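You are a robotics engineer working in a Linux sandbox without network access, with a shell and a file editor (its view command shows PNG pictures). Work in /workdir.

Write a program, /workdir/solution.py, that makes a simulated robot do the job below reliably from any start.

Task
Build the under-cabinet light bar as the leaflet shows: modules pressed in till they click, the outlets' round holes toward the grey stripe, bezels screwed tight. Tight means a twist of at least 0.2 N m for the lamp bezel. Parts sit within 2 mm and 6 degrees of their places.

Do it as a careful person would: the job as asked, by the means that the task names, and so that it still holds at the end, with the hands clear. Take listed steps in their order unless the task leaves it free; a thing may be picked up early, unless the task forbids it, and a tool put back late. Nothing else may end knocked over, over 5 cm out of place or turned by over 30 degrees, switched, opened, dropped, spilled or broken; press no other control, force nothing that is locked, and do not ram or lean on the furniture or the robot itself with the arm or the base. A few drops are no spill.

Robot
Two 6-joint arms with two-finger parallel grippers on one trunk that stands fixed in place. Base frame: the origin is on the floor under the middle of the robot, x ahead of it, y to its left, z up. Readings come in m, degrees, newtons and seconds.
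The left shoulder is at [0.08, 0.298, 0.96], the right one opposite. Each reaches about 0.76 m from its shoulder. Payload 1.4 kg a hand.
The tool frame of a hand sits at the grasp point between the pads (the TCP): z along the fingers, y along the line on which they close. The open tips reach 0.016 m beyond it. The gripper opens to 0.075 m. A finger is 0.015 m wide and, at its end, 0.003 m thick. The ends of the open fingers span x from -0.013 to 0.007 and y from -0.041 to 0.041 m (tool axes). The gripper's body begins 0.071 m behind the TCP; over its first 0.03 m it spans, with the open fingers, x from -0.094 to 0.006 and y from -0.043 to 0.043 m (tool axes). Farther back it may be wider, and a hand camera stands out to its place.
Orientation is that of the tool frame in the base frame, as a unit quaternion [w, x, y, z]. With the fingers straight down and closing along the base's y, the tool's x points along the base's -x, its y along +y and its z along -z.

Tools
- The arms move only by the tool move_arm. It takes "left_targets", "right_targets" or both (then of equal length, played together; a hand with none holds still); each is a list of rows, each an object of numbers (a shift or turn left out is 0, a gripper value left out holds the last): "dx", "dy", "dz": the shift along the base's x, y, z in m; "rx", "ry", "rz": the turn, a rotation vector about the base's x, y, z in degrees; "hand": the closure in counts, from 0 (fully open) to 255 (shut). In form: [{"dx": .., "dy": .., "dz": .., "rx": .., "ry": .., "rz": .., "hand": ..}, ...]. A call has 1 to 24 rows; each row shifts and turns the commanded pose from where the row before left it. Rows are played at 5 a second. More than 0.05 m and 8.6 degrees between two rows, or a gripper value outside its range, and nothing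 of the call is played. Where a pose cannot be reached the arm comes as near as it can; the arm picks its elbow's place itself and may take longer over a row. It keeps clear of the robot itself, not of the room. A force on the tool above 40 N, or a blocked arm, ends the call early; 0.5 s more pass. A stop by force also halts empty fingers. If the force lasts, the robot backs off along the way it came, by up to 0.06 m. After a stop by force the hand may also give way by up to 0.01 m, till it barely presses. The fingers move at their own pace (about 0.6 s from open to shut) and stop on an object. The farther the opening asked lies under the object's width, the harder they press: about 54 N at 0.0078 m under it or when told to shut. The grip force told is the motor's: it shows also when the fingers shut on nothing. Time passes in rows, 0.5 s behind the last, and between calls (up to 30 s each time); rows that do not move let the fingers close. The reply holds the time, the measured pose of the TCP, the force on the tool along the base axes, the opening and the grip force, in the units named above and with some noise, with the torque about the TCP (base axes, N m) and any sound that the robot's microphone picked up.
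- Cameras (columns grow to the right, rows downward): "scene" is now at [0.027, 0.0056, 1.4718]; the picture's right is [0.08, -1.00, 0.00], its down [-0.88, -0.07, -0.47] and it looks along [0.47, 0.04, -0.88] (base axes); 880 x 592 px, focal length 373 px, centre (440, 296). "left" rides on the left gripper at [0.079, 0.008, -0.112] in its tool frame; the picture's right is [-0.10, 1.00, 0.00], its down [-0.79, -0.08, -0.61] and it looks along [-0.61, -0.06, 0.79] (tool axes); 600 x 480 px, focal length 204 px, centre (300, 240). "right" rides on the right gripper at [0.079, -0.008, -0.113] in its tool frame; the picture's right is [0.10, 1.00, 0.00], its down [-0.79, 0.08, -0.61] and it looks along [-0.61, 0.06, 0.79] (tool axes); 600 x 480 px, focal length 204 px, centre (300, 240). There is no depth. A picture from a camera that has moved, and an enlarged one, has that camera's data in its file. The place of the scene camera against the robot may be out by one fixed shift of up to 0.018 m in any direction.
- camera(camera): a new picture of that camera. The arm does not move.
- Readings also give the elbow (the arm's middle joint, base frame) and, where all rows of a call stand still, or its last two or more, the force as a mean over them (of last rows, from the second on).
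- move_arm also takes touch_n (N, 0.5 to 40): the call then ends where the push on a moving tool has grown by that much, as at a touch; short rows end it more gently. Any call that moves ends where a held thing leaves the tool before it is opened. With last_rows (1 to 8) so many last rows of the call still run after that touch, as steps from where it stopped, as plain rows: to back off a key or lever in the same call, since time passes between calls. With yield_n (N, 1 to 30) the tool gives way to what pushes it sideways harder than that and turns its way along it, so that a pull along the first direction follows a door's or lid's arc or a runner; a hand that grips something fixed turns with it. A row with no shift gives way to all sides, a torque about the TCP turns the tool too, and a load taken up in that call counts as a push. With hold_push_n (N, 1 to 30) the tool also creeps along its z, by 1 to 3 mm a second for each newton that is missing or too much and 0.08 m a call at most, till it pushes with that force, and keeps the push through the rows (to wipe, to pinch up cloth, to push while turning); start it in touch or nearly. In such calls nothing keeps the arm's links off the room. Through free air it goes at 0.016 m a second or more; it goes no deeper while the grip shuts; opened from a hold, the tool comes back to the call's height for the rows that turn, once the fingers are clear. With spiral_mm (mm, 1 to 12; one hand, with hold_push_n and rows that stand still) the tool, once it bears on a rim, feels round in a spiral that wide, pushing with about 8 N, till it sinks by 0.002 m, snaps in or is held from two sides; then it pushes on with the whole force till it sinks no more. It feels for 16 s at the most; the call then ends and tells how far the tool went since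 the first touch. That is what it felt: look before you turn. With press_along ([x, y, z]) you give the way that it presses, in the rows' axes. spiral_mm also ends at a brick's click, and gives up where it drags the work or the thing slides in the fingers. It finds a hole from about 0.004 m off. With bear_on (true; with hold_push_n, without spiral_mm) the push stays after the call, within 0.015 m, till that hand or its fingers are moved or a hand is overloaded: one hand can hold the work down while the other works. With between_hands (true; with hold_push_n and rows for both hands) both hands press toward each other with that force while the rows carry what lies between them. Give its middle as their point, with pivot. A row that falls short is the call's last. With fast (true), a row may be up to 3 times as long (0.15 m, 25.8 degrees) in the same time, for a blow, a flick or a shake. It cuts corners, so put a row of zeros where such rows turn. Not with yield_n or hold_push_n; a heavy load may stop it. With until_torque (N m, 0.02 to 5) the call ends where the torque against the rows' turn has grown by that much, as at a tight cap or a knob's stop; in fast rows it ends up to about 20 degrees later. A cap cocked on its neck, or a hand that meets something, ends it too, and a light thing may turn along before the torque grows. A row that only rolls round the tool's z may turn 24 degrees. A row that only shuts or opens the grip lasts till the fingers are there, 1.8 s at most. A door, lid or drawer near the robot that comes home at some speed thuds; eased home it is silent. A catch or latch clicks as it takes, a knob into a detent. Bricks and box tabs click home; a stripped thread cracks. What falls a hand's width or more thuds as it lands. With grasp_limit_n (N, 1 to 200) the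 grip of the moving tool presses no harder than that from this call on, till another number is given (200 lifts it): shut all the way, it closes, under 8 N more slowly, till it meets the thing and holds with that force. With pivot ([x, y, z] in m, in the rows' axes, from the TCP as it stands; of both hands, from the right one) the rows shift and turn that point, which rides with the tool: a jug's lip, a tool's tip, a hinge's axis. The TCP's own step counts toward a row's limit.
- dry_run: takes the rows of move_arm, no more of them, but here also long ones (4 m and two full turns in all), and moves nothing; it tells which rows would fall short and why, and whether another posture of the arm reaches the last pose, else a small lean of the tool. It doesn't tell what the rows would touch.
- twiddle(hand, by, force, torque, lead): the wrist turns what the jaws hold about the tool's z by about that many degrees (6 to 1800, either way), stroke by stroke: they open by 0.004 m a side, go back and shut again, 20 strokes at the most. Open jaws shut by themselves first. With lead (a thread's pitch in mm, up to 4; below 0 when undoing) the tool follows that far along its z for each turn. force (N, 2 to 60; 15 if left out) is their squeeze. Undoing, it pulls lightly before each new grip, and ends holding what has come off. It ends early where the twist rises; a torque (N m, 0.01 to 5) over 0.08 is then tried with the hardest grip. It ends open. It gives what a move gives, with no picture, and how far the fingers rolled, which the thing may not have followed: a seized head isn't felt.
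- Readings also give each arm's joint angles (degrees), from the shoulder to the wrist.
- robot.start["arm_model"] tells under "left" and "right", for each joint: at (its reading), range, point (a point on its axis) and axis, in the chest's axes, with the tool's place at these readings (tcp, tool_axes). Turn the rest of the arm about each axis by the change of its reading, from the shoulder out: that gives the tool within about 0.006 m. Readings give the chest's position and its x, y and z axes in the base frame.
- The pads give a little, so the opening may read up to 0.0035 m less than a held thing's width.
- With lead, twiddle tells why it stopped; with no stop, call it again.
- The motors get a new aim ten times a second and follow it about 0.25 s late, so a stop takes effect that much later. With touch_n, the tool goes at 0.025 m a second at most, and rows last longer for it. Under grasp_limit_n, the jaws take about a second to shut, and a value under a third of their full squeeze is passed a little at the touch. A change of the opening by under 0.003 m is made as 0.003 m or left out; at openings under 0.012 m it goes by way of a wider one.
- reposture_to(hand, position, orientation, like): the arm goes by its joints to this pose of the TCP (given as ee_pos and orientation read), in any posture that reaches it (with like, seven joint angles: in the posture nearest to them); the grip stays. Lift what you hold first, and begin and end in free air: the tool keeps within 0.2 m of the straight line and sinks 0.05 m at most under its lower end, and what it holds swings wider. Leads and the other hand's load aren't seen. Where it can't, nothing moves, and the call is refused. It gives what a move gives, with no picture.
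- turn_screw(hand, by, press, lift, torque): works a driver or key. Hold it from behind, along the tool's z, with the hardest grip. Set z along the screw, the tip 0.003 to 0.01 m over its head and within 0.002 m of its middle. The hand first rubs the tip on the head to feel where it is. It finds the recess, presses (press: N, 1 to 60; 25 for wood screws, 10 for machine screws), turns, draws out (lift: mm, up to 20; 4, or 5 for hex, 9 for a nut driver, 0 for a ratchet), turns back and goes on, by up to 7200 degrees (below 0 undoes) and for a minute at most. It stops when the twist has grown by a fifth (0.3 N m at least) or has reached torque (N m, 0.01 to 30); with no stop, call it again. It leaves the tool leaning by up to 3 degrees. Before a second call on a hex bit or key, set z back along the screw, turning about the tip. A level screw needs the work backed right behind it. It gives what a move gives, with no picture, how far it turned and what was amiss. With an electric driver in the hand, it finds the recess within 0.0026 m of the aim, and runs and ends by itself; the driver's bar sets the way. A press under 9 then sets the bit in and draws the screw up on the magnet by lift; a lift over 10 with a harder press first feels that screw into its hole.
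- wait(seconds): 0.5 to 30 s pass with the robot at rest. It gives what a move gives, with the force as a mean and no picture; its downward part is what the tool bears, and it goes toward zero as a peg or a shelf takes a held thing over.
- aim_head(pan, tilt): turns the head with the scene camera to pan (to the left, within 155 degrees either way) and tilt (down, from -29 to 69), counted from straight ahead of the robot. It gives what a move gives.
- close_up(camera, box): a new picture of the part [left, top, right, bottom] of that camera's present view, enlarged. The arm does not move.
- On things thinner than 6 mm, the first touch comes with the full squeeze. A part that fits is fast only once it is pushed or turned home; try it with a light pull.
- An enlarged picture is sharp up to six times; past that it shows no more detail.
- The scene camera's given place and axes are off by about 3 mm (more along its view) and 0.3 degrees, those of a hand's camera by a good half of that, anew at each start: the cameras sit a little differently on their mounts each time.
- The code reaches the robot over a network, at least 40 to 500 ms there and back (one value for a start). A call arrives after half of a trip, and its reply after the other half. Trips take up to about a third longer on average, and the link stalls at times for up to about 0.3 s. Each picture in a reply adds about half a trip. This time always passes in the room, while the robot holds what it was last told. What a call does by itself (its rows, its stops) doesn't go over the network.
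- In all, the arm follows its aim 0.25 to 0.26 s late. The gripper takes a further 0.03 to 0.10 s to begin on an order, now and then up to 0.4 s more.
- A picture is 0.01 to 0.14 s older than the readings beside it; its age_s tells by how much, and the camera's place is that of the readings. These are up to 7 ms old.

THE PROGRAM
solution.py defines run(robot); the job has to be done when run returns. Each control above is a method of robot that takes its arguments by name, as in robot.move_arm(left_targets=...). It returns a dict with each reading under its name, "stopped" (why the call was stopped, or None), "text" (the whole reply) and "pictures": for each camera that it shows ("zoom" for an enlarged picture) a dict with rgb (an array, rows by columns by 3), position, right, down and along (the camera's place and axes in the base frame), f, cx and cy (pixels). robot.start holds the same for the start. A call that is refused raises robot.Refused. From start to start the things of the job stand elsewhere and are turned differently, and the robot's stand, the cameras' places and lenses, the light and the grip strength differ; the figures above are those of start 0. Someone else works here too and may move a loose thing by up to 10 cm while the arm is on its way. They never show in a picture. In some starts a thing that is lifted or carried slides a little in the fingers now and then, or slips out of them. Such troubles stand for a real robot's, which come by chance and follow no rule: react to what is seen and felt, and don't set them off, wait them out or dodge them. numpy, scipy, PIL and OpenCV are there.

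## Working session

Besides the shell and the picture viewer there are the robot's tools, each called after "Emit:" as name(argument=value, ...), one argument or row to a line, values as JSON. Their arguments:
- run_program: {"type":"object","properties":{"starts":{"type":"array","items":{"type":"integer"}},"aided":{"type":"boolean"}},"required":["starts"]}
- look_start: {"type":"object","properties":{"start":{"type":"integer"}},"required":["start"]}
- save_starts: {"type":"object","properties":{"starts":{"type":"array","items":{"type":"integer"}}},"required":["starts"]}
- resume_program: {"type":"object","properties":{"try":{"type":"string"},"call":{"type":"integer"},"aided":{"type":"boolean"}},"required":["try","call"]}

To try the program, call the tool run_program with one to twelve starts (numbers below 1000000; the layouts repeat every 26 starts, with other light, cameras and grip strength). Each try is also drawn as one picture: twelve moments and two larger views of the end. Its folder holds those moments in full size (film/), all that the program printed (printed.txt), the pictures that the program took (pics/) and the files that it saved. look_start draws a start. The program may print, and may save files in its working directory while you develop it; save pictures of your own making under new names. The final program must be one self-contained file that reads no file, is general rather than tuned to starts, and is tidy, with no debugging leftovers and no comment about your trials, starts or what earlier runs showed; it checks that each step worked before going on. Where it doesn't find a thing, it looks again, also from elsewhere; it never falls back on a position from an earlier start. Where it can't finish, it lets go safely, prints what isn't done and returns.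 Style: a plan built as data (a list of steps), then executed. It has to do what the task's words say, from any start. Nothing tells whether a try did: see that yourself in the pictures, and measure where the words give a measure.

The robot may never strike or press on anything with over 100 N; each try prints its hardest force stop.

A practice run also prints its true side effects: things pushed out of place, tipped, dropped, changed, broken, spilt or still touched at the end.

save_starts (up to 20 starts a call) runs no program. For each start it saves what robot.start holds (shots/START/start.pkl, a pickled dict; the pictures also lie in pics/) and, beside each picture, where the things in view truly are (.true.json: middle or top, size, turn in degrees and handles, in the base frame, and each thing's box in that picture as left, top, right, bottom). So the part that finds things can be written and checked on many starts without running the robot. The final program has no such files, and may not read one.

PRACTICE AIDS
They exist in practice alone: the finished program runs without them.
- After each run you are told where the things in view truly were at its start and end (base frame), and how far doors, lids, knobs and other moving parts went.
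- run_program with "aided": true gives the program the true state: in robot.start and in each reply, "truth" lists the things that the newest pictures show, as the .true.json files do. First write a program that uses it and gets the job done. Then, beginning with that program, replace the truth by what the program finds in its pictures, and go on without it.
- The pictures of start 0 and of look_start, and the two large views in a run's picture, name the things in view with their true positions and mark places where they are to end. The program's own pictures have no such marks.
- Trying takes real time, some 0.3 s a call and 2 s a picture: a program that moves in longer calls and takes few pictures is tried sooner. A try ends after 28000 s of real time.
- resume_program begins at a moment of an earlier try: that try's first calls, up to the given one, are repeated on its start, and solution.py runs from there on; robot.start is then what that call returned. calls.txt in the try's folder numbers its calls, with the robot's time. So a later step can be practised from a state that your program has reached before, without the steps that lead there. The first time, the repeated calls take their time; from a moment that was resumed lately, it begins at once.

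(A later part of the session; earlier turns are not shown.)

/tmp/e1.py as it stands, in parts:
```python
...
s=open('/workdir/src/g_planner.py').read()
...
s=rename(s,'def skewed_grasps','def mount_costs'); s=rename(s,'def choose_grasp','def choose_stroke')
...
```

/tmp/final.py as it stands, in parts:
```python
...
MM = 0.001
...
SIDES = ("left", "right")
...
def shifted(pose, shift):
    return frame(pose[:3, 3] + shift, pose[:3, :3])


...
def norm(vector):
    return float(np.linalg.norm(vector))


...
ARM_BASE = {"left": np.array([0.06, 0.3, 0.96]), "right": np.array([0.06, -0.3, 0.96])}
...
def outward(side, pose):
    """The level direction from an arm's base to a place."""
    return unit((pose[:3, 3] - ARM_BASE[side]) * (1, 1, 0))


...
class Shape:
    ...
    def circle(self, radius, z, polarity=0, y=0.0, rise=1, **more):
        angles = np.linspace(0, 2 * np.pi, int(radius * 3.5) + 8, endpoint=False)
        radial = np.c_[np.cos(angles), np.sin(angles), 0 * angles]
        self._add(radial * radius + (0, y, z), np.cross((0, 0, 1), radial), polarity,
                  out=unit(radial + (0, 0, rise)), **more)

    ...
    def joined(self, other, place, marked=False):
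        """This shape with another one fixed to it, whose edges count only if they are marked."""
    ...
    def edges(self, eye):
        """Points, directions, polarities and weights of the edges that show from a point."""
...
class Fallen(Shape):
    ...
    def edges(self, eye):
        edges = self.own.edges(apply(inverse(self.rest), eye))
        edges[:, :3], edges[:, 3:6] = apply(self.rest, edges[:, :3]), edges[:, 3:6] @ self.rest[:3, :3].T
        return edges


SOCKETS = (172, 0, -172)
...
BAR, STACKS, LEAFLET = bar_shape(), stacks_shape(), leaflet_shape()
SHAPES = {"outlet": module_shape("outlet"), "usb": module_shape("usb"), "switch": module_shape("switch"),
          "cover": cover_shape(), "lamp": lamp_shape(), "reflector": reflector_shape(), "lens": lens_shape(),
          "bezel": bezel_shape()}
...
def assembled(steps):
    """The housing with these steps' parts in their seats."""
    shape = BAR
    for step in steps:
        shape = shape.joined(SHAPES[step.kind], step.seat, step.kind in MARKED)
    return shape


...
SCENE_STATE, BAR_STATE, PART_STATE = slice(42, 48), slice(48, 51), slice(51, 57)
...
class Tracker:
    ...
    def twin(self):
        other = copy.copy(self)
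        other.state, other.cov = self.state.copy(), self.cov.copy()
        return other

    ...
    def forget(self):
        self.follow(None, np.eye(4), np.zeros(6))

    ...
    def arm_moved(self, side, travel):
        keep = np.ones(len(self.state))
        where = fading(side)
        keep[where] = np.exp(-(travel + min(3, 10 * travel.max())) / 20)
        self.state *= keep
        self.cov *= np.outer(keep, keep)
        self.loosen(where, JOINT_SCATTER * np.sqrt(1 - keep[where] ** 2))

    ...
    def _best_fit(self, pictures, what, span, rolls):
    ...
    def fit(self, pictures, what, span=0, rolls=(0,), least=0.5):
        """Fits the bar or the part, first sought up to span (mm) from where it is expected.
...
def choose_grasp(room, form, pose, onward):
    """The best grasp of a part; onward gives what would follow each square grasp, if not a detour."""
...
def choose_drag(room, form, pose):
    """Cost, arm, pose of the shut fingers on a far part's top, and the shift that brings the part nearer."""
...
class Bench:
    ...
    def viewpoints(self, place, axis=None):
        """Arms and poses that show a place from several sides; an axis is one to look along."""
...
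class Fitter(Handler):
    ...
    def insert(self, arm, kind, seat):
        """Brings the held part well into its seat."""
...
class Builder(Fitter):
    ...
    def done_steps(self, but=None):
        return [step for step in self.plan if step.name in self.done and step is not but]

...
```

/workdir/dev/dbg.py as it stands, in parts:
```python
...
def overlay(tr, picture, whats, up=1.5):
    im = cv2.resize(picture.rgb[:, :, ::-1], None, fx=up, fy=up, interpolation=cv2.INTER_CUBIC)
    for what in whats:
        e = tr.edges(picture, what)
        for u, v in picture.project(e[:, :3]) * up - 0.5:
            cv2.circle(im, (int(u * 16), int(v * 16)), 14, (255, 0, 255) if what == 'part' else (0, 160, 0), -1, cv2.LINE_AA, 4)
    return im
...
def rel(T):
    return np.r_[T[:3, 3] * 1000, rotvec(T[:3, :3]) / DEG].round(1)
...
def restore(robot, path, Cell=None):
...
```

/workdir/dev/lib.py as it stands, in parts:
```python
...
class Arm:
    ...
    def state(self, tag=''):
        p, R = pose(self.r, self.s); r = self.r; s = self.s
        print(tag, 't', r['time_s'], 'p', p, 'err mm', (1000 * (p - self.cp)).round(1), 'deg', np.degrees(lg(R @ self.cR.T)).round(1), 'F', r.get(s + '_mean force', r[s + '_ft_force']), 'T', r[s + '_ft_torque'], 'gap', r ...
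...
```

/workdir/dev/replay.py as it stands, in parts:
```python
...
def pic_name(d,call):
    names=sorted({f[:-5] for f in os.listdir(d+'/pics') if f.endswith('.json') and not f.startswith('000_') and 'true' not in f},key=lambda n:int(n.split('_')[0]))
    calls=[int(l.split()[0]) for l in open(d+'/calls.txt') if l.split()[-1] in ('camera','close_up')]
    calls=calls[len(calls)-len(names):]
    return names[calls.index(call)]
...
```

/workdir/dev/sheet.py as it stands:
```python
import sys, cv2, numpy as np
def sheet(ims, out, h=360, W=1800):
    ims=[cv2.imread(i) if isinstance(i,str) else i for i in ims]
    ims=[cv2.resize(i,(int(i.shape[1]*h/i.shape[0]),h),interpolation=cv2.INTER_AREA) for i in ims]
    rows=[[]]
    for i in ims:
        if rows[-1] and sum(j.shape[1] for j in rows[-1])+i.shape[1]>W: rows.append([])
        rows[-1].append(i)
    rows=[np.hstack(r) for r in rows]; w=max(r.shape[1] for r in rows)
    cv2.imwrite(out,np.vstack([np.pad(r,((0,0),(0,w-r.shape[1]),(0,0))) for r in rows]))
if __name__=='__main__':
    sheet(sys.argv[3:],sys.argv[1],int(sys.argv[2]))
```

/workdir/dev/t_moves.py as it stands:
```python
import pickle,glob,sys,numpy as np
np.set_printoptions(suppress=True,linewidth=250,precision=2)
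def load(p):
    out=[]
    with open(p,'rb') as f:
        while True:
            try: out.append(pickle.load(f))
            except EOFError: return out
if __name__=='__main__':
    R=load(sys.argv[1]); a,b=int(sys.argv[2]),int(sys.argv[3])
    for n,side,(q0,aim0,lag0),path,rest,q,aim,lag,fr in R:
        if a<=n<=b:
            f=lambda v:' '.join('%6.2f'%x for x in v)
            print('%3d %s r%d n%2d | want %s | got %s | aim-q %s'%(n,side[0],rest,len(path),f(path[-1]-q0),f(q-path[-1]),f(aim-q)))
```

View /workdir/runs/036_start52/film.png

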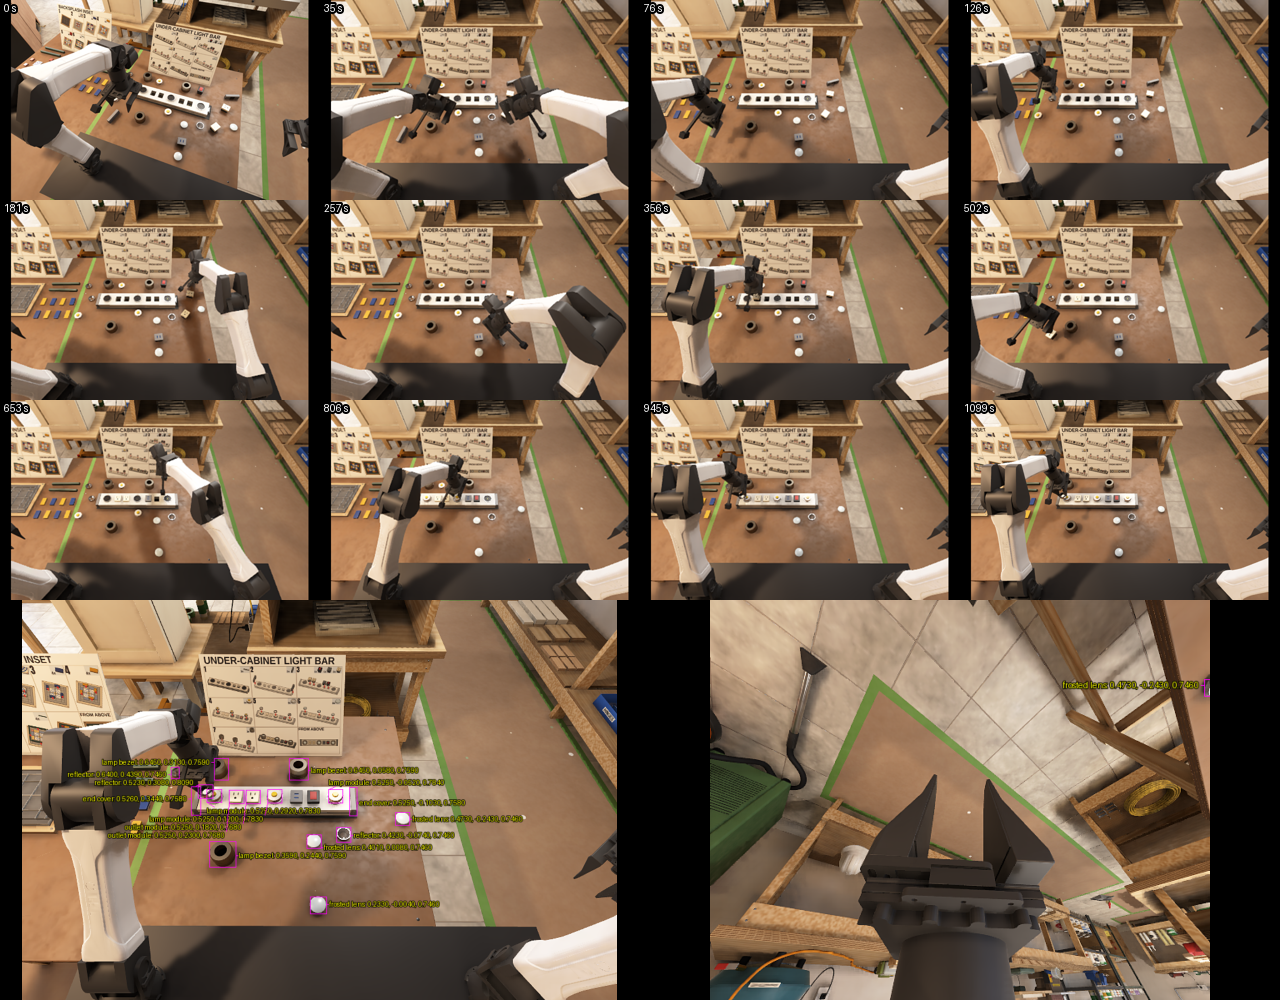

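```bash
cd /workdir && awk '$1+0>=461 && $1+0<=641' runs/036_start52/out.txt | cut -c1-210 | head -190
```

```text
 461   look 0.71 [ 0.2 -0.1  0.1 -0.1  0.  -0. ] bar 0.91 [525.2 118.1  -0.4]
 461   sits [ 0.2 -0.1  0.1 -0.1  0.  -0. ]
 461 CKPT 8 t=818
 461 ===== right lamp
 461 choose lamp [643.1 228.3   0. ] left [  2.1  54.  310.   36.    0. ]
 467   look 0.87 [-1.3 -0.7  0.   0.   0.   0. ] bar 0.82 [524.7 118.   -0.4]
 467   sighted lamp [-1.3 -0.7  0.   0.   0.   0. ] facing 1.00
 467   settle [-0.3  0.6 17.2]
 468   settle [ 1.3 -1.8 -0.6]
 470   look 0.83 [-1.3 -0.9  0.   0.   0.   0. ]
 470   settle [ 0.4 -1.5  0.2]
 471   shut 37.8
 473   look 0.83 [ 0.6 -0.6  0.3  0.1 -0.2 -0. ]
 473   mount cost 1.8 held [0.5 0.1 0.2 0.3 0.1 0. ]
 478   look 0.83 [ 0.5 -0.5  0.4  0.1 -0.  -0. ] bar 0.79 [524.2 118.3  -0.4]
 481   bear [-4.2  3.   6.1  4.4  5.9  0.1] [ 0.  0. -3.]
 482   bear [-0.2 -0.8  5.2  3.9  5.3  0.1] [ 1.3 -0.9 -3. ]
 483   bear [ 0.3 -0.8  5.6  3.9  5.4  0.1] [ 2.  -1.1 -3. ]
 484   bear [ 0.7 -1.   5.7  3.7  5.4  0.2] [ 2.6 -1.5 -3. ]
 485   bear [ 0.8 -1.2  5.9  3.8  5.4  0.2] [ 3.1 -2.  -3. ]
 486   bear [ 1.1 -1.2  6.   3.9  5.5  0.3] [ 3.7 -2.3 -3. ]
 487   bear [ 0.4 -1.2  4.2  0.1  0.7  0.2] [ 1.  -0.6 -3. ]
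 488   sunk [-0.5 -1.3  3.5 -0.1  0.4  0.1] 0.0
 491   look 0.82 [ 0.3 -0.4  0.3  1.6  1.3  0. ] bar 0.79 [523.9 118.3  -0.4]
 491   in? [ 0.5 -0.9  3.9  1.6  1.6  0.1]
 492   press 8 [ 0.  0. -8.] [2.6, -1.7, 11.8] [-0.3 -0.2  1.1] 0
 493   ** heard: snap
 493   press 12 [  0.   0. -12.] [1.1, -1.8, 13.6] [-1.4  0.3 -2.2] 1
 499   look 0.77 [ 0.1 -0.1  0.8 -0.2  0.1 -0. ] bar 0.84 [524.2 118.5  -0.4]
 499   sits [ 0.1 -0.1  0.8 -0.2  0.1 -0. ]
 499 CKPT 9 t=877
 499 ===== left reflector
 499 choose reflector [548.  393.8   0. ] left [ 0. 54. 10. 12.  0.]
 505   look 0.85 [-0.8 -0.9  0.1  0.   0.   0. ] bar 0.63 [521.2 133.6  -1.2]
 505   sighted reflector [-0.8 -0.9  0.1  0.   0.   0. ] facing 1.00
 505   settle [ 0.9 -1.5 18.3]
 506   settle [ 1.1 -1.6  1.3]
 508   look 0.91 [-1.3 -1.1  0.1  0.   0.   0. ]
 508   settle [ 1.1 -1.5 -0.3]
 509   shut 37.8
 511   look 0.91 [ 0.2  0.1  0.3  0.3  0.  -0. ]
 511   mount cost 0.0 held [-0.7  0.1  1.8  0.2 -0.1 -0.1]
 516   look 0.88 [ 0.3  0.1  0.2  0.2 -0.1  0. ] bar 0.72 [523.3 134.1  -0.8]
 519   bear [-1.4  0.   5.6  0.2 -7.2 -0.1] [ 0.  0. -3.]
 520   bear [-0.9 -0.1  5.7  0.1 -7.2 -0.1] [ 1.6 -0.  -3. ]
 521   bear [-0.5 -0.2  5.5  0.1 -7.3 -0. ] [ 2.3  0.  -3. ]
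 522   bear [-0.2 -0.   5.5  0.2 -7.3  0. ] [ 3.   0.2 -3. ]
 523   bear [ 0.1 -0.1  5.9  0.1 -7.4  0. ] [ 3.7  0.1 -3. ]
 524   bear [ 0.6  0.   5.9  0.1 -7.5  0. ] [ 4.4  0.1 -3. ]
 525   bear [ 0.1  0.3  4.4 -0.  -0.7  0. ] [ 1.2  0.  -3. ]
 526   sunk [-0.4  0.4  4.1 -0.  -0.5  0. ] 0.0
 529   look 0.88 [0.2 0.  0.2 0.1 0.4 0. ] bar 0.72 [523.8 134.9  -0.8]
 529   in? [-0.1 -1.3  5.6 -0.2 -0.2  0.1]
 530   sunk [-0.7 -1.4  3.6 -1.1 -0.7  0.2] 2.5
 531   sunk [-0.7 -1.5  3.4 -1.1 -0.8  0.2] 2.5
 534   look 0.87 [ 0.2 -0.1  0.4 -0.4  0.6 -0. ] bar 0.72 [523.5 134.2  -0.9]
 534   in? [ 0.1 -1.1  5.5 -1.9 -0.9  0.3]
 538   look 0.87 [ 0.2 -0.1  0.4 -0.4  0.6 -0. ] bar 0.72 [524.3 134.2  -0.7]
 541   bear [-3.2  1.2  5.5  0.2 -7.   0.2] [ 0.  0. -3.]
 542   bear [-2.7  0.9  5.6  0.2 -7.1  0.1] [ 1.6 -0.4 -3. ]
 543   bear [-2.5  0.6  5.9  0.1 -7.1  0.1] [ 2.3 -0.4 -3. ]
 544   bear [-2.2  0.6  6.   0.1 -7.1  0.1] [ 3.  -0.5 -3. ]
 545   bear [-1.7  0.4  6.  -0.  -7.1  0.1] [ 3.7 -0.5 -3. ]
 546   bear [-1.3  0.3  6.1 -0.  -7.3  0.1] [ 4.4 -0.5 -3. ]
 547   bear [-2.4  0.9  4.9  0.1 -0.1  0.1] [ 1.2 -0.1 -3. ]
 548   sunk [-2.9  0.6  4.5  0.   0.2  0.1] 0.0
 551   look 0.88 [ 0.2 -0.1  0.4 -0.5  0.6 -0. ] bar 0.72 [524.5 134.2  -0.7]
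 551   in? [-2.4  0.7  5.5 -0.   0.   0.1]
 555   look 0.86 [ 0.2 -0.1  0.4 -0.5  0.6 -0. ] bar 0.73 [524.8 134.1  -0.7]
 558   bear [-4.2  1.4  5.7  0.3 -7.  -0.1] [ 0.  0. -3.]
 559   bear [-3.7  1.6  5.8  0.2 -7.1 -0.2] [ 1.6  0.  -3. ]
 560   bear [-3.4  1.1  5.8  0.2 -7.1 -0.2] [ 2.3 -0.1 -3. ]
 561   bear [-3.1  1.6  5.9  0.4 -7.2 -0.2] [ 3.   0.3 -3. ]
 562   bear [-2.7  1.3  5.9  0.1 -7.3 -0.2] [ 3.7 -0.1 -3. ]
 563   bear [-2.   1.6  6.   0.2 -7.4 -0.1] [ 4.4  0.2 -3. ]
 564   bear [-3.   1.7  4.7 -0.  -0.6 -0. ] [ 1.2  0.1 -3. ]
 565   sunk [-3.4  0.2  4.6 -0.   0.2 -0.2] 0.0
 568   look 0.88 [ 0.1 -0.1  0.4 -0.6  0.8 -0. ] bar 0.71 [524.6 134.5  -0.7]
 568   in? [-2.5 -0.3  5.4 -0.3  0.3 -0.1]
 569   sunk [-3.2 -0.8  3.2 -0.7  0.2 -0.1] 2.5
 570   sunk [-3.1 -0.9  3.1 -0.8  0.2 -0.1] 2.5
 573   look 0.88 [ 0.2 -0.2  0.8 -1.1 -0.1 -0. ] bar 0.72 [524.2 133.5  -0.9]
 573   in? [-2.4 -0.2  5.2 -1.4 -0.8  0. ]
 577   look 0.87 [ 0.2 -0.1  0.8 -1.1 -0.2 -0. ] bar 0.73 [524.7 134.1  -0.8]
 580   bear [-4.6 -0.5  5.8  0.4 -6.9  0.3] [ 0.  0. -3.]
 581   bear [-4.2 -1.6  5.7  0.3 -7.   0.2] [ 1.6 -0.3 -3. ]
 582   bear [-3.9 -1.   5.7  0.3 -7.   0.2] [ 2.3  0.  -3. ]
 583   bear [-3.3 -2.1  6.   0.3 -7.1  0.2] [ 3.  -0.4 -3. ]
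 584   bear [-3.   0.1  5.9  0.4 -7.1  0.3] [ 3.7  0.5 -3. ]
 585   bear [-2.5 -3.   6.   0.1 -7.2  0. ] [ 4.1 -1.6 -3. ]
 586   bear [-3.1 -1.7  5.   0.2 -0.5  0. ] [ 1.1 -0.4 -3. ]
 587   sunk [-3.6 -0.6  4.6  0.3  0.2  0.2] 0.0
 590   look 0.87 [ 0.2 -0.2  0.8 -1.2 -0.  -0. ] bar 0.72 [524.9 135.4  -0.7]
 590   in? [-2.3 -3.   5.3  0.   0.2 -0.1]
 594   look 0.85 [ 0.2 -0.1  0.8 -1.1 -0.1 -0. ] bar 0.71 [525.4 134.6  -0.6]
 597   bear [-1.8 -1.   6.  -0.  -7.  -0.3] [ 0.  0. -3.]
 598   bear [-1.3 -0.9  6.  -0.  -7.1 -0.3] [ 1.6  0.3 -3. ]
 599   bear [-0.9 -0.7  5.9 -0.  -7.2 -0.3] [ 2.3  0.4 -3. ]
 600   bear [-0.5 -0.6  5.9 -0.  -7.  -0.3] [ 3.   0.5 -3. ]
 601   bear [-0.2 -0.6  6.1 -0.  -7.1 -0.3] [ 3.7  0.5 -3. ]
 602   bear [ 0.4 -0.4  6.3 -0.  -7.2 -0.3] [ 4.4  0.6 -3. ]
 603   bear [-0.3 -0.5  4.6 -0.3 -0.3 -0.1] [ 1.2  0.2 -3. ]
 604   sunk [-0.5 -0.5  4.4 -0.2 -0.3 -0.1] 0.0
 607   look 0.89 [ 0.2 -0.2  0.8 -1.2  0.2 -0. ] bar 0.73 [524.9 135.1  -0.7]
 607   in? [ 0.2 -1.3  5.4 -0.3 -0.  -0. ]
 608   sunk [-0.4 -1.8  3.6 -0.9 -0.5  0. ] 2.5
 609   sunk [-0.3 -1.8  3.3 -1.1 -0.5  0. ] 2.5
 612   look 0.88 [ 0.2 -0.2  0.9 -1.7  0.9 -0. ] bar 0.72 [524.8 134.1  -0.9]
 612   in? [-0.3 -0.6  5.3 -1.8 -0.1  0.2]
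 616   look 0.85 [ 0.1 -0.2  1.  -1.7  0.9 -0. ] bar 0.71 [525.4 134.6  -0.7]
 619   bear [-5.8  0.7  5.1  0.2 -6.9 -0.1] [ 0.  0. -3.]
 620   bear [-5.3  0.3  5.2  0.3 -7.   0.1] [ 1.6 -0.2 -3. ]
 621   bear [-5.1  0.2  5.4  0.3 -7.1  0.1] [ 2.3 -0.2 -3. ]
 622   bear [-4.8  0.1  5.4  0.3 -7.1  0.1] [ 3.  -0.2 -3. ]
 623   bear [-4.3 -0.1  5.5  0.1 -7.2 -0.1] [ 3.7 -0.1 -3. ]
 624   bear [-3.8  0.   5.5  0.2 -7.3  0.1] [ 4.4  0.  -3. ]
 625   bear [-4.6  0.2  4.6  0.2 -0.4  0. ] [ 1.2  0.  -3. ]
 626   sunk [-4.8 -0.5  4.2  0.2  0.2  0. ] 0.0
 629   look 0.88 [ 0.1 -0.2  1.  -1.7  0.9 -0. ] bar 0.73 [525.6 135.2  -0.6]
 629   in? [-4.1 -1.2  5.6 -0.   0.1  0. ]
 630 CKPT t1 t=1076
 631 CKPT t2 t=1078
 632 CKPT t3 t=1080
 633 CKPT t4 t=1082
 634 CKPT t5 t=1084
 635 CKPT t6 t=1086
 636 CKPT t7 t=1088
 637 CKPT t8 t=1090
 638 CKPT t9 t=1092
 641 GAVE UP
```

```bash
cd /workdir/runs/036_start52 && ls fits | sed -n '1,400p' | tr '\n' ' ' | cut -c1-3000; python ../../dev/sheet.py /tmp/s.png 480 fits/0505_look.jpg fits/0516_look.jpg
```

```text
0030_survey.jpg 0035_look.jpg 0038_look.jpg 0041_look.jpg 0046_look.jpg 0057_look.jpg 0060_look.jpg 0063_look.jpg 0068_look.jpg 0078_look.jpg 0084_look.jpg 0091_look.jpg 0094_look.jpg 0099_look.jpg 0104_look.jpg 0115_look.jpg 0118_look.jpg 0124_look.jpg 0129_look.jpg 0139_look.jpg 0142_look.jpg 0145_look.jpg 0150_look.jpg 0160_look.jpg 0166_look.jpg 0172_look.jpg 0180_look.jpg 0183_look.jpg 0186_look.jpg 0191_look.jpg 0203_look.jpg 0212_look.jpg 0220_look.jpg 0223_look.jpg 0230_look.jpg 0235_look.jpg 0249_look.jpg 0252_look.jpg 0255_look.jpg 0260_look.jpg 0270_look.jpg 0273_look.jpg 0276_look.jpg 0281_look.jpg 0293_look.jpg 0304_look.jpg 0310_look.jpg 0313_look.jpg 0316_look.jpg 0321_look.jpg 0330_look.jpg 0339_look.jpg 0347_look.jpg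 0351_look.jpg 0355_look.jpg 0360_look.jpg 0372_look.jpg 0383_look.jpg 0392_look.jpg 0395_look.jpg 0398_look.jpg 0403_look.jpg 0413_look.jpg 0423_look.jpg 0429_look.jpg 0432_look.jpg 0435_look.jpg 0440_look.jpg 0450_look.jpg 0461_look.jpg 0467_look.jpg 0470_look.jpg 0473_look.jpg 0478_look.jpg 0491_look.jpg 0499_look.jpg 0505_look.jpg 0508_look.jpg 0511_look.jpg 0516_look.jpg 0529_look.jpg 0534_look.jpg 0538_look.jpg 0551_look.jpg 0555_look.jpg 0568_look.jpg 0573_look.jpg 0577_look.jpg 0590_look.jpg 0594_look.jpg 0607_look.jpg 0612_look.jpg 0616_look.jpg 0629_look.jpg 
```

View /workdir/runs/036_start52/fits/0505_look.jpg

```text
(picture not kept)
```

View /workdir/runs/036_start52/fits/0516_look.jpg

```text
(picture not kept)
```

```bash
cd /workdir && grep " survey " runs/036_start36/out.txt | head -3 | cut -c1-420; awk '$1+0>=305 && $1+0<=345' runs/036_start36/out.txt | cut -c1-200 | head -40; python dev/sheet.py /tmp/s.png 600 runs/036_start36/fits/0030_survey.jpg runs/036_start36/fits/0331_survey.jpg; cat dev/replay.py dev/load.py
```

```text
  30 survey 18 cover(370,181)? cover(471,-353) outlet(701,-104) outlet(493,88) usb(708,-363) switch(571,-383) lamp(343,55) lamp(431,362) lamp(451,212) reflector(476,-247) reflector(467,-85) reflector(457,16) lens(468,-171) lens(387,-158) lens(689,-245) bezel(694,-15) bezel(690,76) bezel(785,183)
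 331 survey 14 usb(620,-414)! switch(569,-388) lamp(456,209) lamp(346,54) lamp(436,358)! reflector(476,-251) reflector(469,-88) reflector(459,13) lens(468,-175) lens(387,-159) lens(688,-252)! bezel(695,-22)! bezel(692,69)! bezel(787,176)!
 521 survey 12 lamp(344,51) lamp(455,207) lamp(436,356)! reflector(473,-254) reflector(466,-90) reflector(458,10) lens(385,-162) lens(466,-176) lens(686,-255)! bezel(377,-37) bezel(425,106) bezel(786,172)!
 305   ** heard: snap
 305   press 19 [  3.3  -1.8 -19. ] [-7.2, 3.4, 22.2] [-1.1  0.8 -3.2] 1
 311   look 0.78 [ 0.  -0.1 -0.1 -0.2  1.  -0.7] bar 0.83 [591.4 -46.4  -2. ]
 311   sits [ 0.  -0.1 -0.1 -0.2  1.  -0.7]
 311 CKPT 4 t=565
 311 ===== USB module
 311 choose usb [ 708.2 -363.1  100.1] right [  9.7  56.  270.   45.    0. ]
 319   look 0.13 [0. 0. 0. 0. 0. 0.] bar 0.66 [592.1 -46.4  -2.2]
 319 CKPT t1 t=584
 331 head: bar 0.87 0.87 [592.1 -45.9  -2.1] [592.1 -45.9  -2.1]
 331 survey 14 usb(620,-414)! switch(569,-388) lamp(456,209) lamp(346,54) lamp(436,358)! reflector(476,-251) reflector(469,-88) reflector(459,13) lens(468,-175) lens(387,-159) lens(688,-252)! bezel(69
 331 ===== USB module
 331 choose usb [ 621.  -414.8   94.9] right [  7.8  56.  270.   27.    0. ]
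 336   examine usb [ 621.  -414.8   94.9] 0.00 0.77 87.8
 336   examine usb [ 621.5 -415.8  -84.5] 0.63 0.77 88.0
 336   examine usb on its side [ 623.9 -417.8  -84.5] 0.33 0.31 -5.6
 336   examine usb on end [ 616.4 -414.1    2. ] 0.27 0.38 11.7
 336   examine usb upside down [ 618.  -413.3    2. ] 0.30 0.32 -4.1
 338   look 0.83 [-0.1  0.6  0.   0.   0.  -0.1] bar 0.90 [591.8 -46.3  -2.2]
 338   sighted usb [-0.1  0.6  0.   0.   0.  -0.1] facing 1.00
 338 choose usb [ 621.2 -416.2   95.7] right [  7.8  56.  270.   27.    0. ]
 343   look 0.75 [ 0.   0.5 -0.   0.   0.  -0.7] bar 0.83 [591.7 -46.4  -2.2]
 343   sighted usb [ 0.   0.5 -0.   0.   0.  -0.7] facing 1.00
 343   settle [ 0.9  0.1 18.7]
 344   settle [ 0.7 -0.9  1.3]
import sys,json,os; sys.path.insert(0,'/workdir/dev')
from t_moves import load
exec(open('/workdir/dev/load.py').read())
class R: pass
def pic_name(d,call):
    names=sorted({f[:-5] for f in os.listdir(d+'/pics') if f.endswith('.json') and not f.startswith('000_') and 'true' not in f},key=lambda n:int(n.split('_')[0]))
    calls=[int(l.split()[0]) for l in open(d+'/calls.txt') if l.split()[-1] in ('camera','close_up')]
    calls=calls[len(calls)-len(names):]
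    return names[calls.index(call)]
def pic(d,call,side,tr,lag=None,gap=None):
    name=pic_name(d,call)
    data=json.load(open(f'{d}/pics/{name}.json')); data['rgb']=cv2.imread(f'{d}/pics/{name}.png')[:,:,::-1].copy()
    p=Picture(side,data)
    if side!='scene': p.hand=(joints(side,p.read@inverse(tr.mounts[side])),lag,gap)
    return p
import glob as _g
for _f in sorted(_g.glob('/workdir/src/[a-z]_*.py')) + ['/workdir/dev/dbg.py']:
    exec(compile(open(_f).read(), _f, 'exec'))
```

View /tmp/s.png

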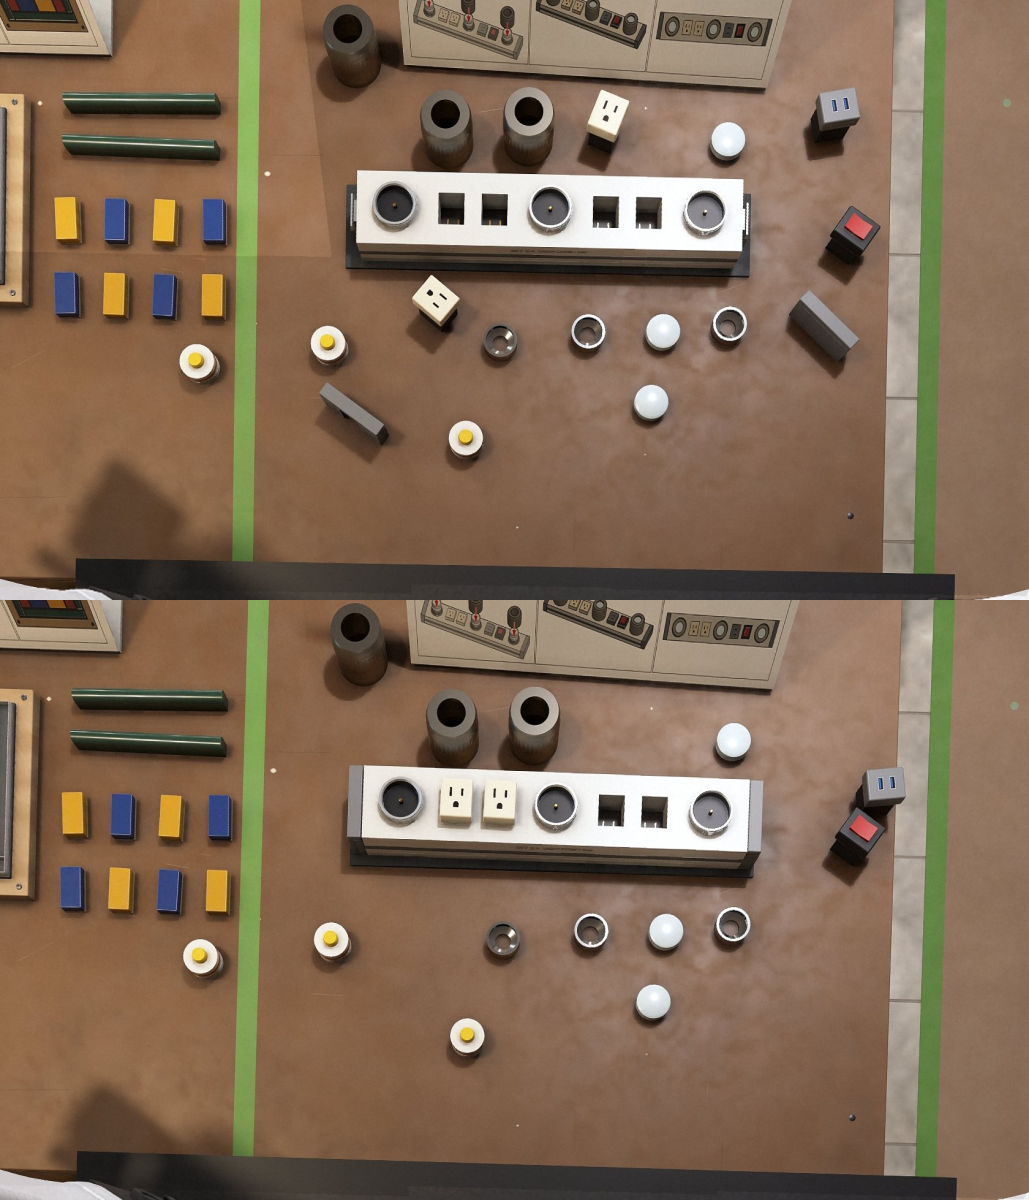

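```bash
cd /workdir && grep -h calibrated runs/03[246]_start*/out.txt | cut -c1-200; cat > /tmp/lc.py <<'E'
import sys; sys.path.insert(0,'/workdir/dev')
exec(open('/workdir/dev/replay.py').read())
class Dummy:
    Refused=KeyError
    start=None
def cell(run,k):
    return restore(Dummy(),'/workdir/runs/%s/ck_%s.pkl'%(run,k))
E
cat > /tmp/a.py <<'E'
exec(open('/tmp/lc.py').read())
c=cell('036_start36','t3')
print(c.tracker.state[:21], c.tracker.state[21:42],sep='\n')
p=c.parts[-1]; print(p.form,rel(p.pose))
room=c.room(without=p); anyhow=dict.fromkeys(SIDES,0)
for back in (0,10,20,30,40):
    pose=shifted(p.pose,-back*MM*outward('left',p.pose))
    g=choose_grasp(room,'bezel',pose,anyhow); d=choose_drag(room,'bezel',pose)
    print(back, norm((pose[:3,3]-ARM_BASE['left'])[:2]), g, d[0], rel(d[2]), d[3]*1000)
print(list(c.viewpoints(p.pose)))
E
python /tmp/a.py
```

```text
  23 calibrated {'left': np.int64(6), 'right': np.int64(6)} [521.5  80.3   1.3] [ -4.7   0.6 -10.7   0.3  -0.2  -1.1]
  23 calibrated {'left': np.int64(6), 'right': np.int64(6)} [530.9 -34.1  -0.7] [-2.3  0.9 -3.1  0.1  0.   0.6]
  23 calibrated {'left': np.int64(6), 'right': np.int64(6)} [522.4 -79.2   0. ] [ -0.7  -2.1 -10.1   0.1  -0.    0. ]
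  23 calibrated {'left': np.int64(6), 'right': np.int64(6)} [576.6  84.3   1.3] [-9.5 -7.2 -4.9  0.1 -0.2 -0.6]
  23 calibrated {'left': np.int64(6), 'right': np.int64(6)} [589.8 -40.4  -1.4] [ 8.7 -8.9  1.1  0.3  0.2  1. ]
  23 calibrated {'left': np.int64(6), 'right': np.int64(6)} [527.1 -30.4  -0. ] [ 1.3 -3.2 -6.9  0.1 -0.  -0.1]
  23 calibrated {'left': np.int64(6), 'right': np.int64(6)} [513.5  73.9   0.5] [ -3.8   4.7 -16.8   0.1  -0.1  -0.4]
  23 calibrated {'left': np.int64(6), 'right': np.int64(6)} [577.   27.7   0.9] [-7.2  2.6 -3.6 -0.1 -0.2 -0.3]
  23 calibrated {'left': np.int64(6), 'right': np.int64(6)} [589.3 -39.8  -1.3] [  3.8 -14.5   3.3   0.    0.2   1. ]
  23 calibrated {'left': np.int64(6), 'right': np.int64(6)} [527.9 -28.5   0.1] [ -1.5  -4.6 -11.9   0.2   0.    0.1]
  23 calibrated {'left': np.int64(6), 'right': np.int64(6)} [562.6 119.4  -0.3] [ -2.9  14.8 -15.2  -0.   -0.1   0.4]
  23 calibrated {'left': np.int64(6), 'right': np.int64(6)} [526.9 117.3  -0.3] [ 8.5 -6.3 -3.1  0.1  0.1  0.1]
[-0.4 -0.6 -0.4 -5.1  3.5  1.5  0.8 -0.3  2.9 -0.3  1.3 -4.   0.1 -0.1  0.   0.  -0.  -0.  -0.  -0.   0. ]
[-1.9  0.3 -0.6 -0.7  0.5 -0.9  0.1  0.2  3.3 -0.3  2.   1.2  0.   0.1  0.1 -0.   0.  -0.  -0.  -0.  -0. ]
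bezel [786.3 172.8 740.    0.    0.    0. ]
0 0.7373970539185543 Grasp(cost=np.float64(1007.0000002715711), side='left', opening=0.07200000000000001, heading=np.float64(350.0), tilt=np.float64(48.0), bank=0.0) -1.372454595413335 [792.9 169.4 784.2  74.1  75.7  26.8] [-34.5   6.   -0. ]
10 0.7273970539185679 Grasp(cost=np.float64(19.86229059962949), side='left', opening=0.07200000000000001, heading=np.float64(337.5), tilt=np.float64(60.0), bank=np.float64(15.0)) -3.4387374647692375 [794.1 169.2 784.2  74.1  75.7  26.8] [-34.5   6.   -0. ]
20 0.7173970539185814 Grasp(cost=np.float64(2.3169447881711656), side='left', opening=0.07200000000000001, heading=np.float64(340.0), tilt=np.float64(60.0), bank=0.0) -4.843069033042196 [784.4 169.8 784.5  73.8  79.   29.6] [-34.5   6.   -0. ]
30 0.707397053918595 Grasp(cost=np.float64(0.7738622386361083), side='left', opening=0.07200000000000001, heading=np.float64(340.0), tilt=np.float64(60.0), bank=0.0) -4.857082671193524 [775.6 172.2 786.5  67.   87.7  19.7] [-34.5   6.   -0. ]
40 0.6973970539186085 Grasp(cost=np.float64(0.21226921626597992), side='left', opening=0.07200000000000001, heading=np.float64(340.0), tilt=np.float64(57.0), bank=0.0) -5.195745503724487 [766.5 174.6 787.6  65.1  91.4  14. ] [-34.5   6.   -0. ]
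[]
```

```bash
cd /workdir && sed -n '500,507p' runs/036_start52/calls.txt | cut -c1-200; cat > /tmp/b.py <<'E'
exec(open('/tmp/lc.py').read())
d='/workdir/runs/036_start52'
c=cell('036_start52','9'); tr=c.tracker
tr.arm_moved('left',np.ones(6)*30)
p=[pic(d,k,'left',tr,np.zeros(6),0.054) for k in (504,505)]
for marked in (MARKED, MARKED+('outlet',), MARKED+('lamp',), MARKED+('outlet','lamp')):
    MARKED=marked; tr.built=assembled(c.done_steps())
    print(marked, len(tr.built.samples))
    for dy in (0,15.5,-15.5):
        t=tr.twin(); t.state[49]+=dy
        s=t.fit(p,'bar',0,least=0.01); 
        print('  ',dy,'%.2f'%s,t.state[BAR_STATE],[int(t.edges(q,'bar')[:,7].sum()) for q in p])
        if dy==0: cv2.imwrite('/tmp/o%d.png'%len(marked),np.hstack([overlay(t,q,['bar'],1.5*480/q.size[1]) for q in p]))
E
python /tmp/b.py
```

```text
500 880.1 s move_arm
501 881.8 s move_arm
502 886.1 s move_arm
503 889.0 s move_arm
504 889.5 s camera
505 890.1 s close_up
506 894.9 s move_arm
507 897.0 s move_arm
('cover', 'usb', 'switch', 'bezel') 1292
   0 0.69 [524.3 117.9  -0.6] [247, 58]
   15.5 0.64 [524.4 134.1  -0.6] [246, 105]
   -15.5 0.50 [524.2 102.6  -0.6] [236, 18]
('cover', 'usb', 'switch', 'bezel', 'outlet') 1528
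   0 0.64 [524.3 117.9  -0.6] [281, 58]
   15.5 0.56 [524.4 134.1  -0.6] [298, 105]
   -15.5 0.45 [524.2 102.6  -0.6] [260, 18]
('cover', 'usb', 'switch', 'bezel', 'lamp') 1406
   0 0.68 [524.3 117.9  -0.6] [285, 58]
   15.5 0.58 [524.4 134.1  -0.6] [284, 105]
   -15.5 0.44 [524.3 102.6  -0.6] [274, 18]
('cover', 'usb', 'switch', 'bezel', 'outlet', 'lamp') 1642
   0 0.59 [524.2 118.1  -0.5] [319, 58]
   15.5 0.52 [524.4 134.1  -0.6] [336, 105]
   -15.5 0.41 [524.3 102.6  -0.6] [298, 18]
```

View /tmp/o6.png

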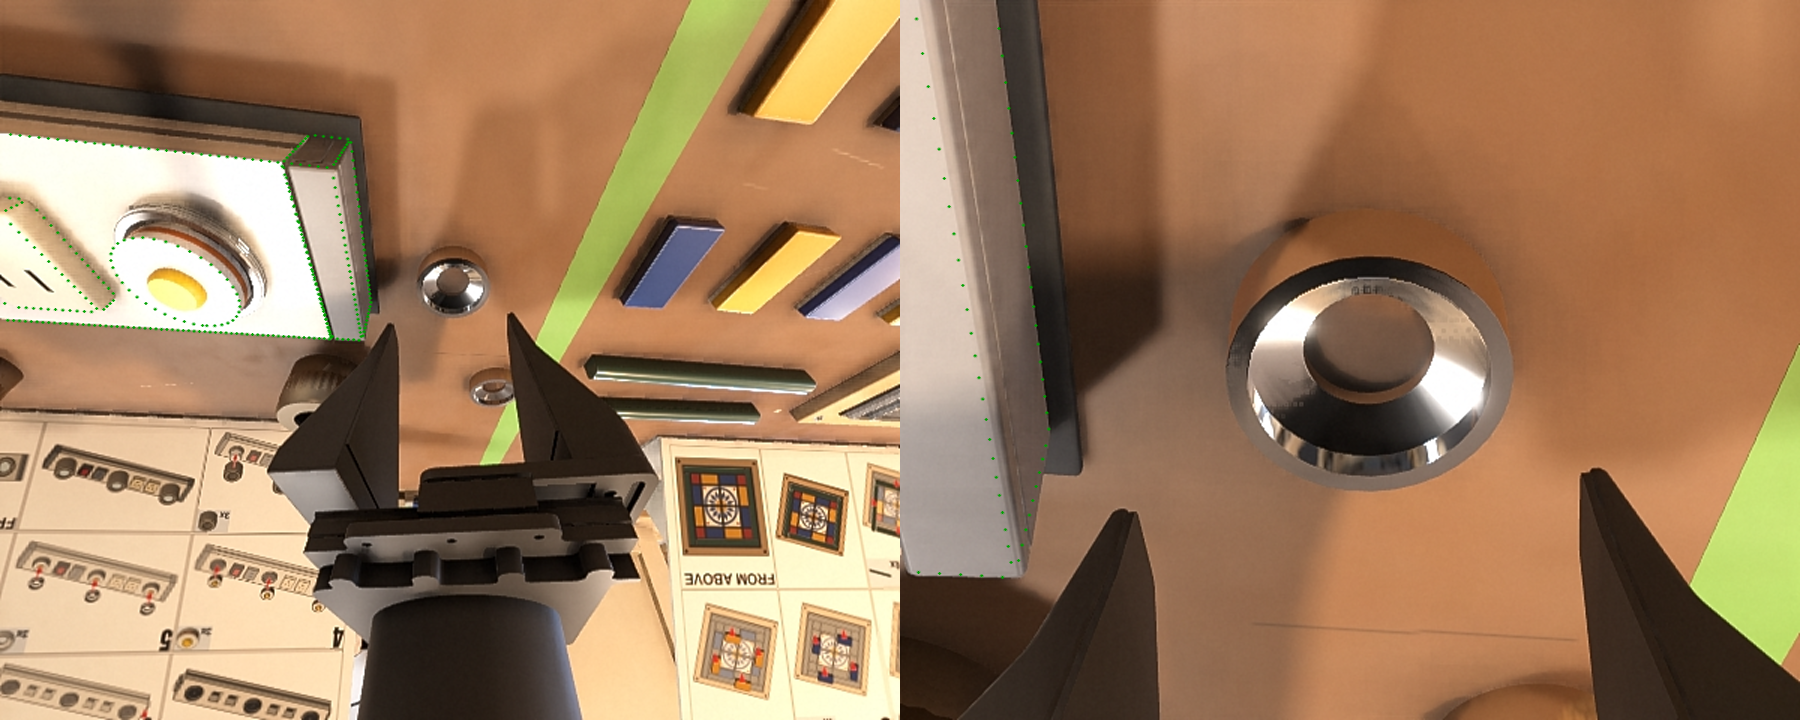

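```bash
cd /workdir && ls runs/036_start52/pics | head -20 | tr '\n' ' '; cat > dev/t_marks.py <<'E'
exec(open('/tmp/lc.py').read())
import re
def looks(run):
    d='/workdir/runs/'+run; out=[]; k=None; pend=[]
    for l in open(d+'/out.txt'):
        m=re.match(r' *(\d+) CKPT (\d+) ',l)
        if m: k=int(m[2])
        m=re.match(r' *(\d+)   look .* bar ([\d.]+) \[(.*)\]',l)
        if m and k is not None: out.append((k,int(m[1]),float(m[2]),np.array(m[3].split(),float)))
    return out
def variants(c):
    res={}
    for name in ('old','lampcol','lampcol+collar'):
        shape=BAR
        if 'collar' in name:
            shape=copy.deepcopy(BAR)
            for y in SOCKETS: shape.circle(24,0.2,y=y,weight=0.5)
        for st in c.done_steps():
            o=SHAPES[st.kind]; mk=st.kind in MARKED
            if st.kind=='lamp' and name!='old':
                o=copy.deepcopy(o); o.samples[:,11]=np.where(o.samples[:,11]<1,1,0); o.samples=np.repeat(o.samples,2,0); mk=True
            shape=shape.joined(o,st.seat,mk)
        res[name]=shape
    return res
rows=[]
for run in sys.argv[1:]:
    d='/workdir/runs/'+run; L=looks(run)
    for k in (9,10,12,13,15):
        if not os.path.exists(d+'/ck_%d.pkl'%k): continue
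        c=cell(run,str(k)); V=variants(c)
        for _,n,sh,bar in [l for l in L if l[0]==k][:2]:
            side=[s for s in SIDES if s in pic_name(d,n-1)][0]
            tr=c.tracker.twin(); tr.forget(); tr.arm_moved(side,np.ones(6)*30)
            p=[pic(d,q,side,tr,np.zeros(6),0.05) for q in (n-1,n)]
            line=[]
            for name,shape in V.items():
                tr.built=shape; s=[]
                for dy in (0,15.5,-15.5):
                    t=tr.twin(); t.state[49]+=dy; s.append(t._best_fit(p,'bar',0,(0,))[0])
                line+=[s[0],s[0]-max(s[1:])]
            rows.append(line); print(run,k,n,side,sh,' '.join('%.2f'%v for v in line),flush=True)
rows=np.array(rows); np.set_printoptions(precision=2); print(np.mean(rows,0),np.percentile(rows,10,axis=0),rows.min(0))
E
(python dev/t_marks.py 036_start37 032_start1 032_start4 > /tmp/m1.txt &  python dev/t_marks.py 034_start6 034_start8 032_start9 > /tmp/m2.txt; wait); cat /tmp/m1.txt /tmp/m2.txt
```

```text
000_left.json 000_left.png 000_right.json 000_right.png 000_scene.json 000_scene.png 005_scene.json 005_scene.png 008_left.json 008_left.png 009_right.json 009_right.png 011_left.json 011_left.png 012_right.json 012_right.png 015_left.json 015_left.png 016_right.json 016_right.png 036_start37 9 499 left 0.86 0.87 0.14 0.76 0.19 0.70 0.13
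036_start37 9 511 left 0.9 0.87 0.16 0.67 0.15 0.67 0.18
036_start37 10 537 right 0.85 0.84 0.27 0.76 0.32 0.76 0.33
036_start37 10 548 right 0.9 0.85 0.18 0.77 0.30 0.76 0.31
036_start37 12 609 left 0.75 0.84 0.20 0.74 0.26 0.76 0.31
036_start37 12 620 left 0.93 0.88 0.18 0.74 0.15 0.73 0.17
036_start37 13 659 right 0.9 0.77 0.05 0.78 0.05 0.76 0.06
036_start37 13 670 right 0.91 0.91 0.16 0.69 0.03 0.68 0.10
036_start37 15 758 left 0.88 0.88 0.30 0.87 0.36 0.84 0.34
036_start37 15 769 left 0.92 0.86 0.19 0.71 0.14 0.70 0.15
032_start1 9 486 left 0.89 0.87 0.22 0.73 0.29 0.73 0.30
032_start1 9 497 left 0.92 0.88 0.17 0.74 0.24 0.75 0.27
032_start1 10 520 left 0.93 0.93 0.09 0.84 0.17 0.83 0.18
032_start1 10 535 left 0.89 0.84 0.17 0.74 0.26 0.73 0.28
032_start1 12 600 left 0.75 0.75 0.13 0.72 0.21 0.66 0.18
032_start1 12 628 left 0.78 0.77 0.08 0.70 0.15 0.72 0.20
032_start1 13 689 left 0.64 0.65 0.08 0.63 0.13 0.63 0.16
032_start1 13 702 left 0.88 0.87 0.20 0.77 0.23 0.77 0.25
032_start1 15 841 left 0.85 0.86 0.35 0.85 0.44 0.82 0.44
032_start1 15 853 left 0.93 0.88 0.21 0.74 0.15 0.73 0.17
032_start4 9 441 right 0.93 0.93 0.06 0.86 0.17 0.84 0.18
032_start4 9 466 left 0.93 0.92 0.19 0.80 0.35 0.79 0.36
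032_start4 10 501 right 0.87 0.86 0.18 0.69 0.22 0.70 0.24
032_start4 10 512 right 0.91 0.84 0.21 0.72 0.25 0.73 0.27
032_start4 12 574 left 0.92 0.68 -0.09 0.85 0.17 0.81 0.15
032_start4 12 585 left 0.82 0.90 0.16 0.69 0.09 0.68 0.11
032_start4 13 616 right 0.79 0.79 0.17 0.70 0.21 0.70 0.24
032_start4 13 627 right 0.88 0.88 0.16 0.75 0.13 0.73 0.18
032_start4 15 713 left 0.7 0.70 0.22 0.72 0.27 0.71 0.25
032_start4 15 724 left 0.89 0.86 0.18 0.77 0.19 0.75 0.21
[0.84 0.17 0.75 0.21 0.74 0.22] [0.75 0.08 0.69 0.12 0.68 0.13] [ 0.65 -0.09  0.63  0.03  0.63  0.06]
034_start6 9 616 left 0.69 0.69 0.04 0.72 0.22 0.70 0.22
034_start6 9 627 left 0.87 0.77 0.04 0.69 0.21 0.68 0.23
034_start6 10 651 left 0.71 0.73 0.14 0.56 0.12 0.57 0.15
034_start6 10 662 left 0.88 0.80 0.10 0.56 0.07 0.55 0.08
034_start6 12 723 left 0.84 0.82 0.01 0.67 0.09 0.63 0.10
034_start6 12 734 left 0.86 0.82 0.13 0.66 0.09 0.70 0.16
034_start6 13 770 left 0.93 0.68 -0.03 0.71 0.15 0.68 0.16
034_start6 13 781 left 0.9 0.63 0.01 0.58 0.08 0.66 0.19
034_start6 15 878 left 0.77 0.76 0.29 0.78 0.39 0.77 0.39
034_start6 15 891 left 0.86 0.81 0.15 0.67 0.11 0.67 0.14
034_start8 9 495 left 0.81 0.82 0.17 0.62 0.18 0.65 0.21
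034_start8 9 512 left 0.81 0.81 0.21 0.23 -0.06 0.23 -0.06
034_start8 10 546 left 0.62 0.67 0.17 0.64 0.24 0.62 0.24
034_start8 10 558 left 0.82 0.78 0.13 0.66 0.21 0.65 0.22
034_start8 12 626 left 0.86 0.86 0.16 0.74 0.17 0.77 0.25
034_start8 12 637 left 0.8 0.81 0.12 0.70 0.14 0.69 0.16
034_start8 13 674 right 0.86 0.86 0.28 0.78 0.25 0.78 0.26
034_start8 13 685 right 0.88 0.88 0.16 0.79 0.22 0.78 0.24
034_start8 15 776 left 0.71 0.70 0.23 0.73 0.31 0.70 0.30
034_start8 15 787 left 0.84 0.82 0.15 0.68 0.11 0.66 0.13
032_start9 9 556 left 0.91 0.92 0.24 0.72 0.12 0.72 0.12
032_start9 9 583 left 0.77 0.91 0.24 0.83 0.30 0.82 0.31
032_start9 10 645 left 0.77 0.79 0.11 0.78 0.16 0.77 0.17
032_start9 10 666 left 0.84 0.83 0.18 0.71 0.21 0.73 0.25
032_start9 12 740 left 0.84 0.86 0.18 0.81 0.22 0.82 0.27
032_start9 12 760 left 0.89 0.89 0.21 0.84 0.30 0.84 0.34
032_start9 13 799 left 0.7 0.70 0.19 0.71 0.23 0.69 0.24
032_start9 13 811 left 0.93 0.94 0.24 0.86 0.24 0.84 0.26
032_start9 15 884 left 0.87 0.65 0.07 0.77 0.29 0.77 0.32
032_start9 15 897 left 0.82 0.86 0.20 0.74 0.17 0.73 0.19
[0.8  0.15 0.7  0.18 0.7  0.21] [0.68 0.03 0.58 0.09 0.62 0.12] [ 0.63 -0.03  0.23 -0.06  0.23 -0.06]
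```

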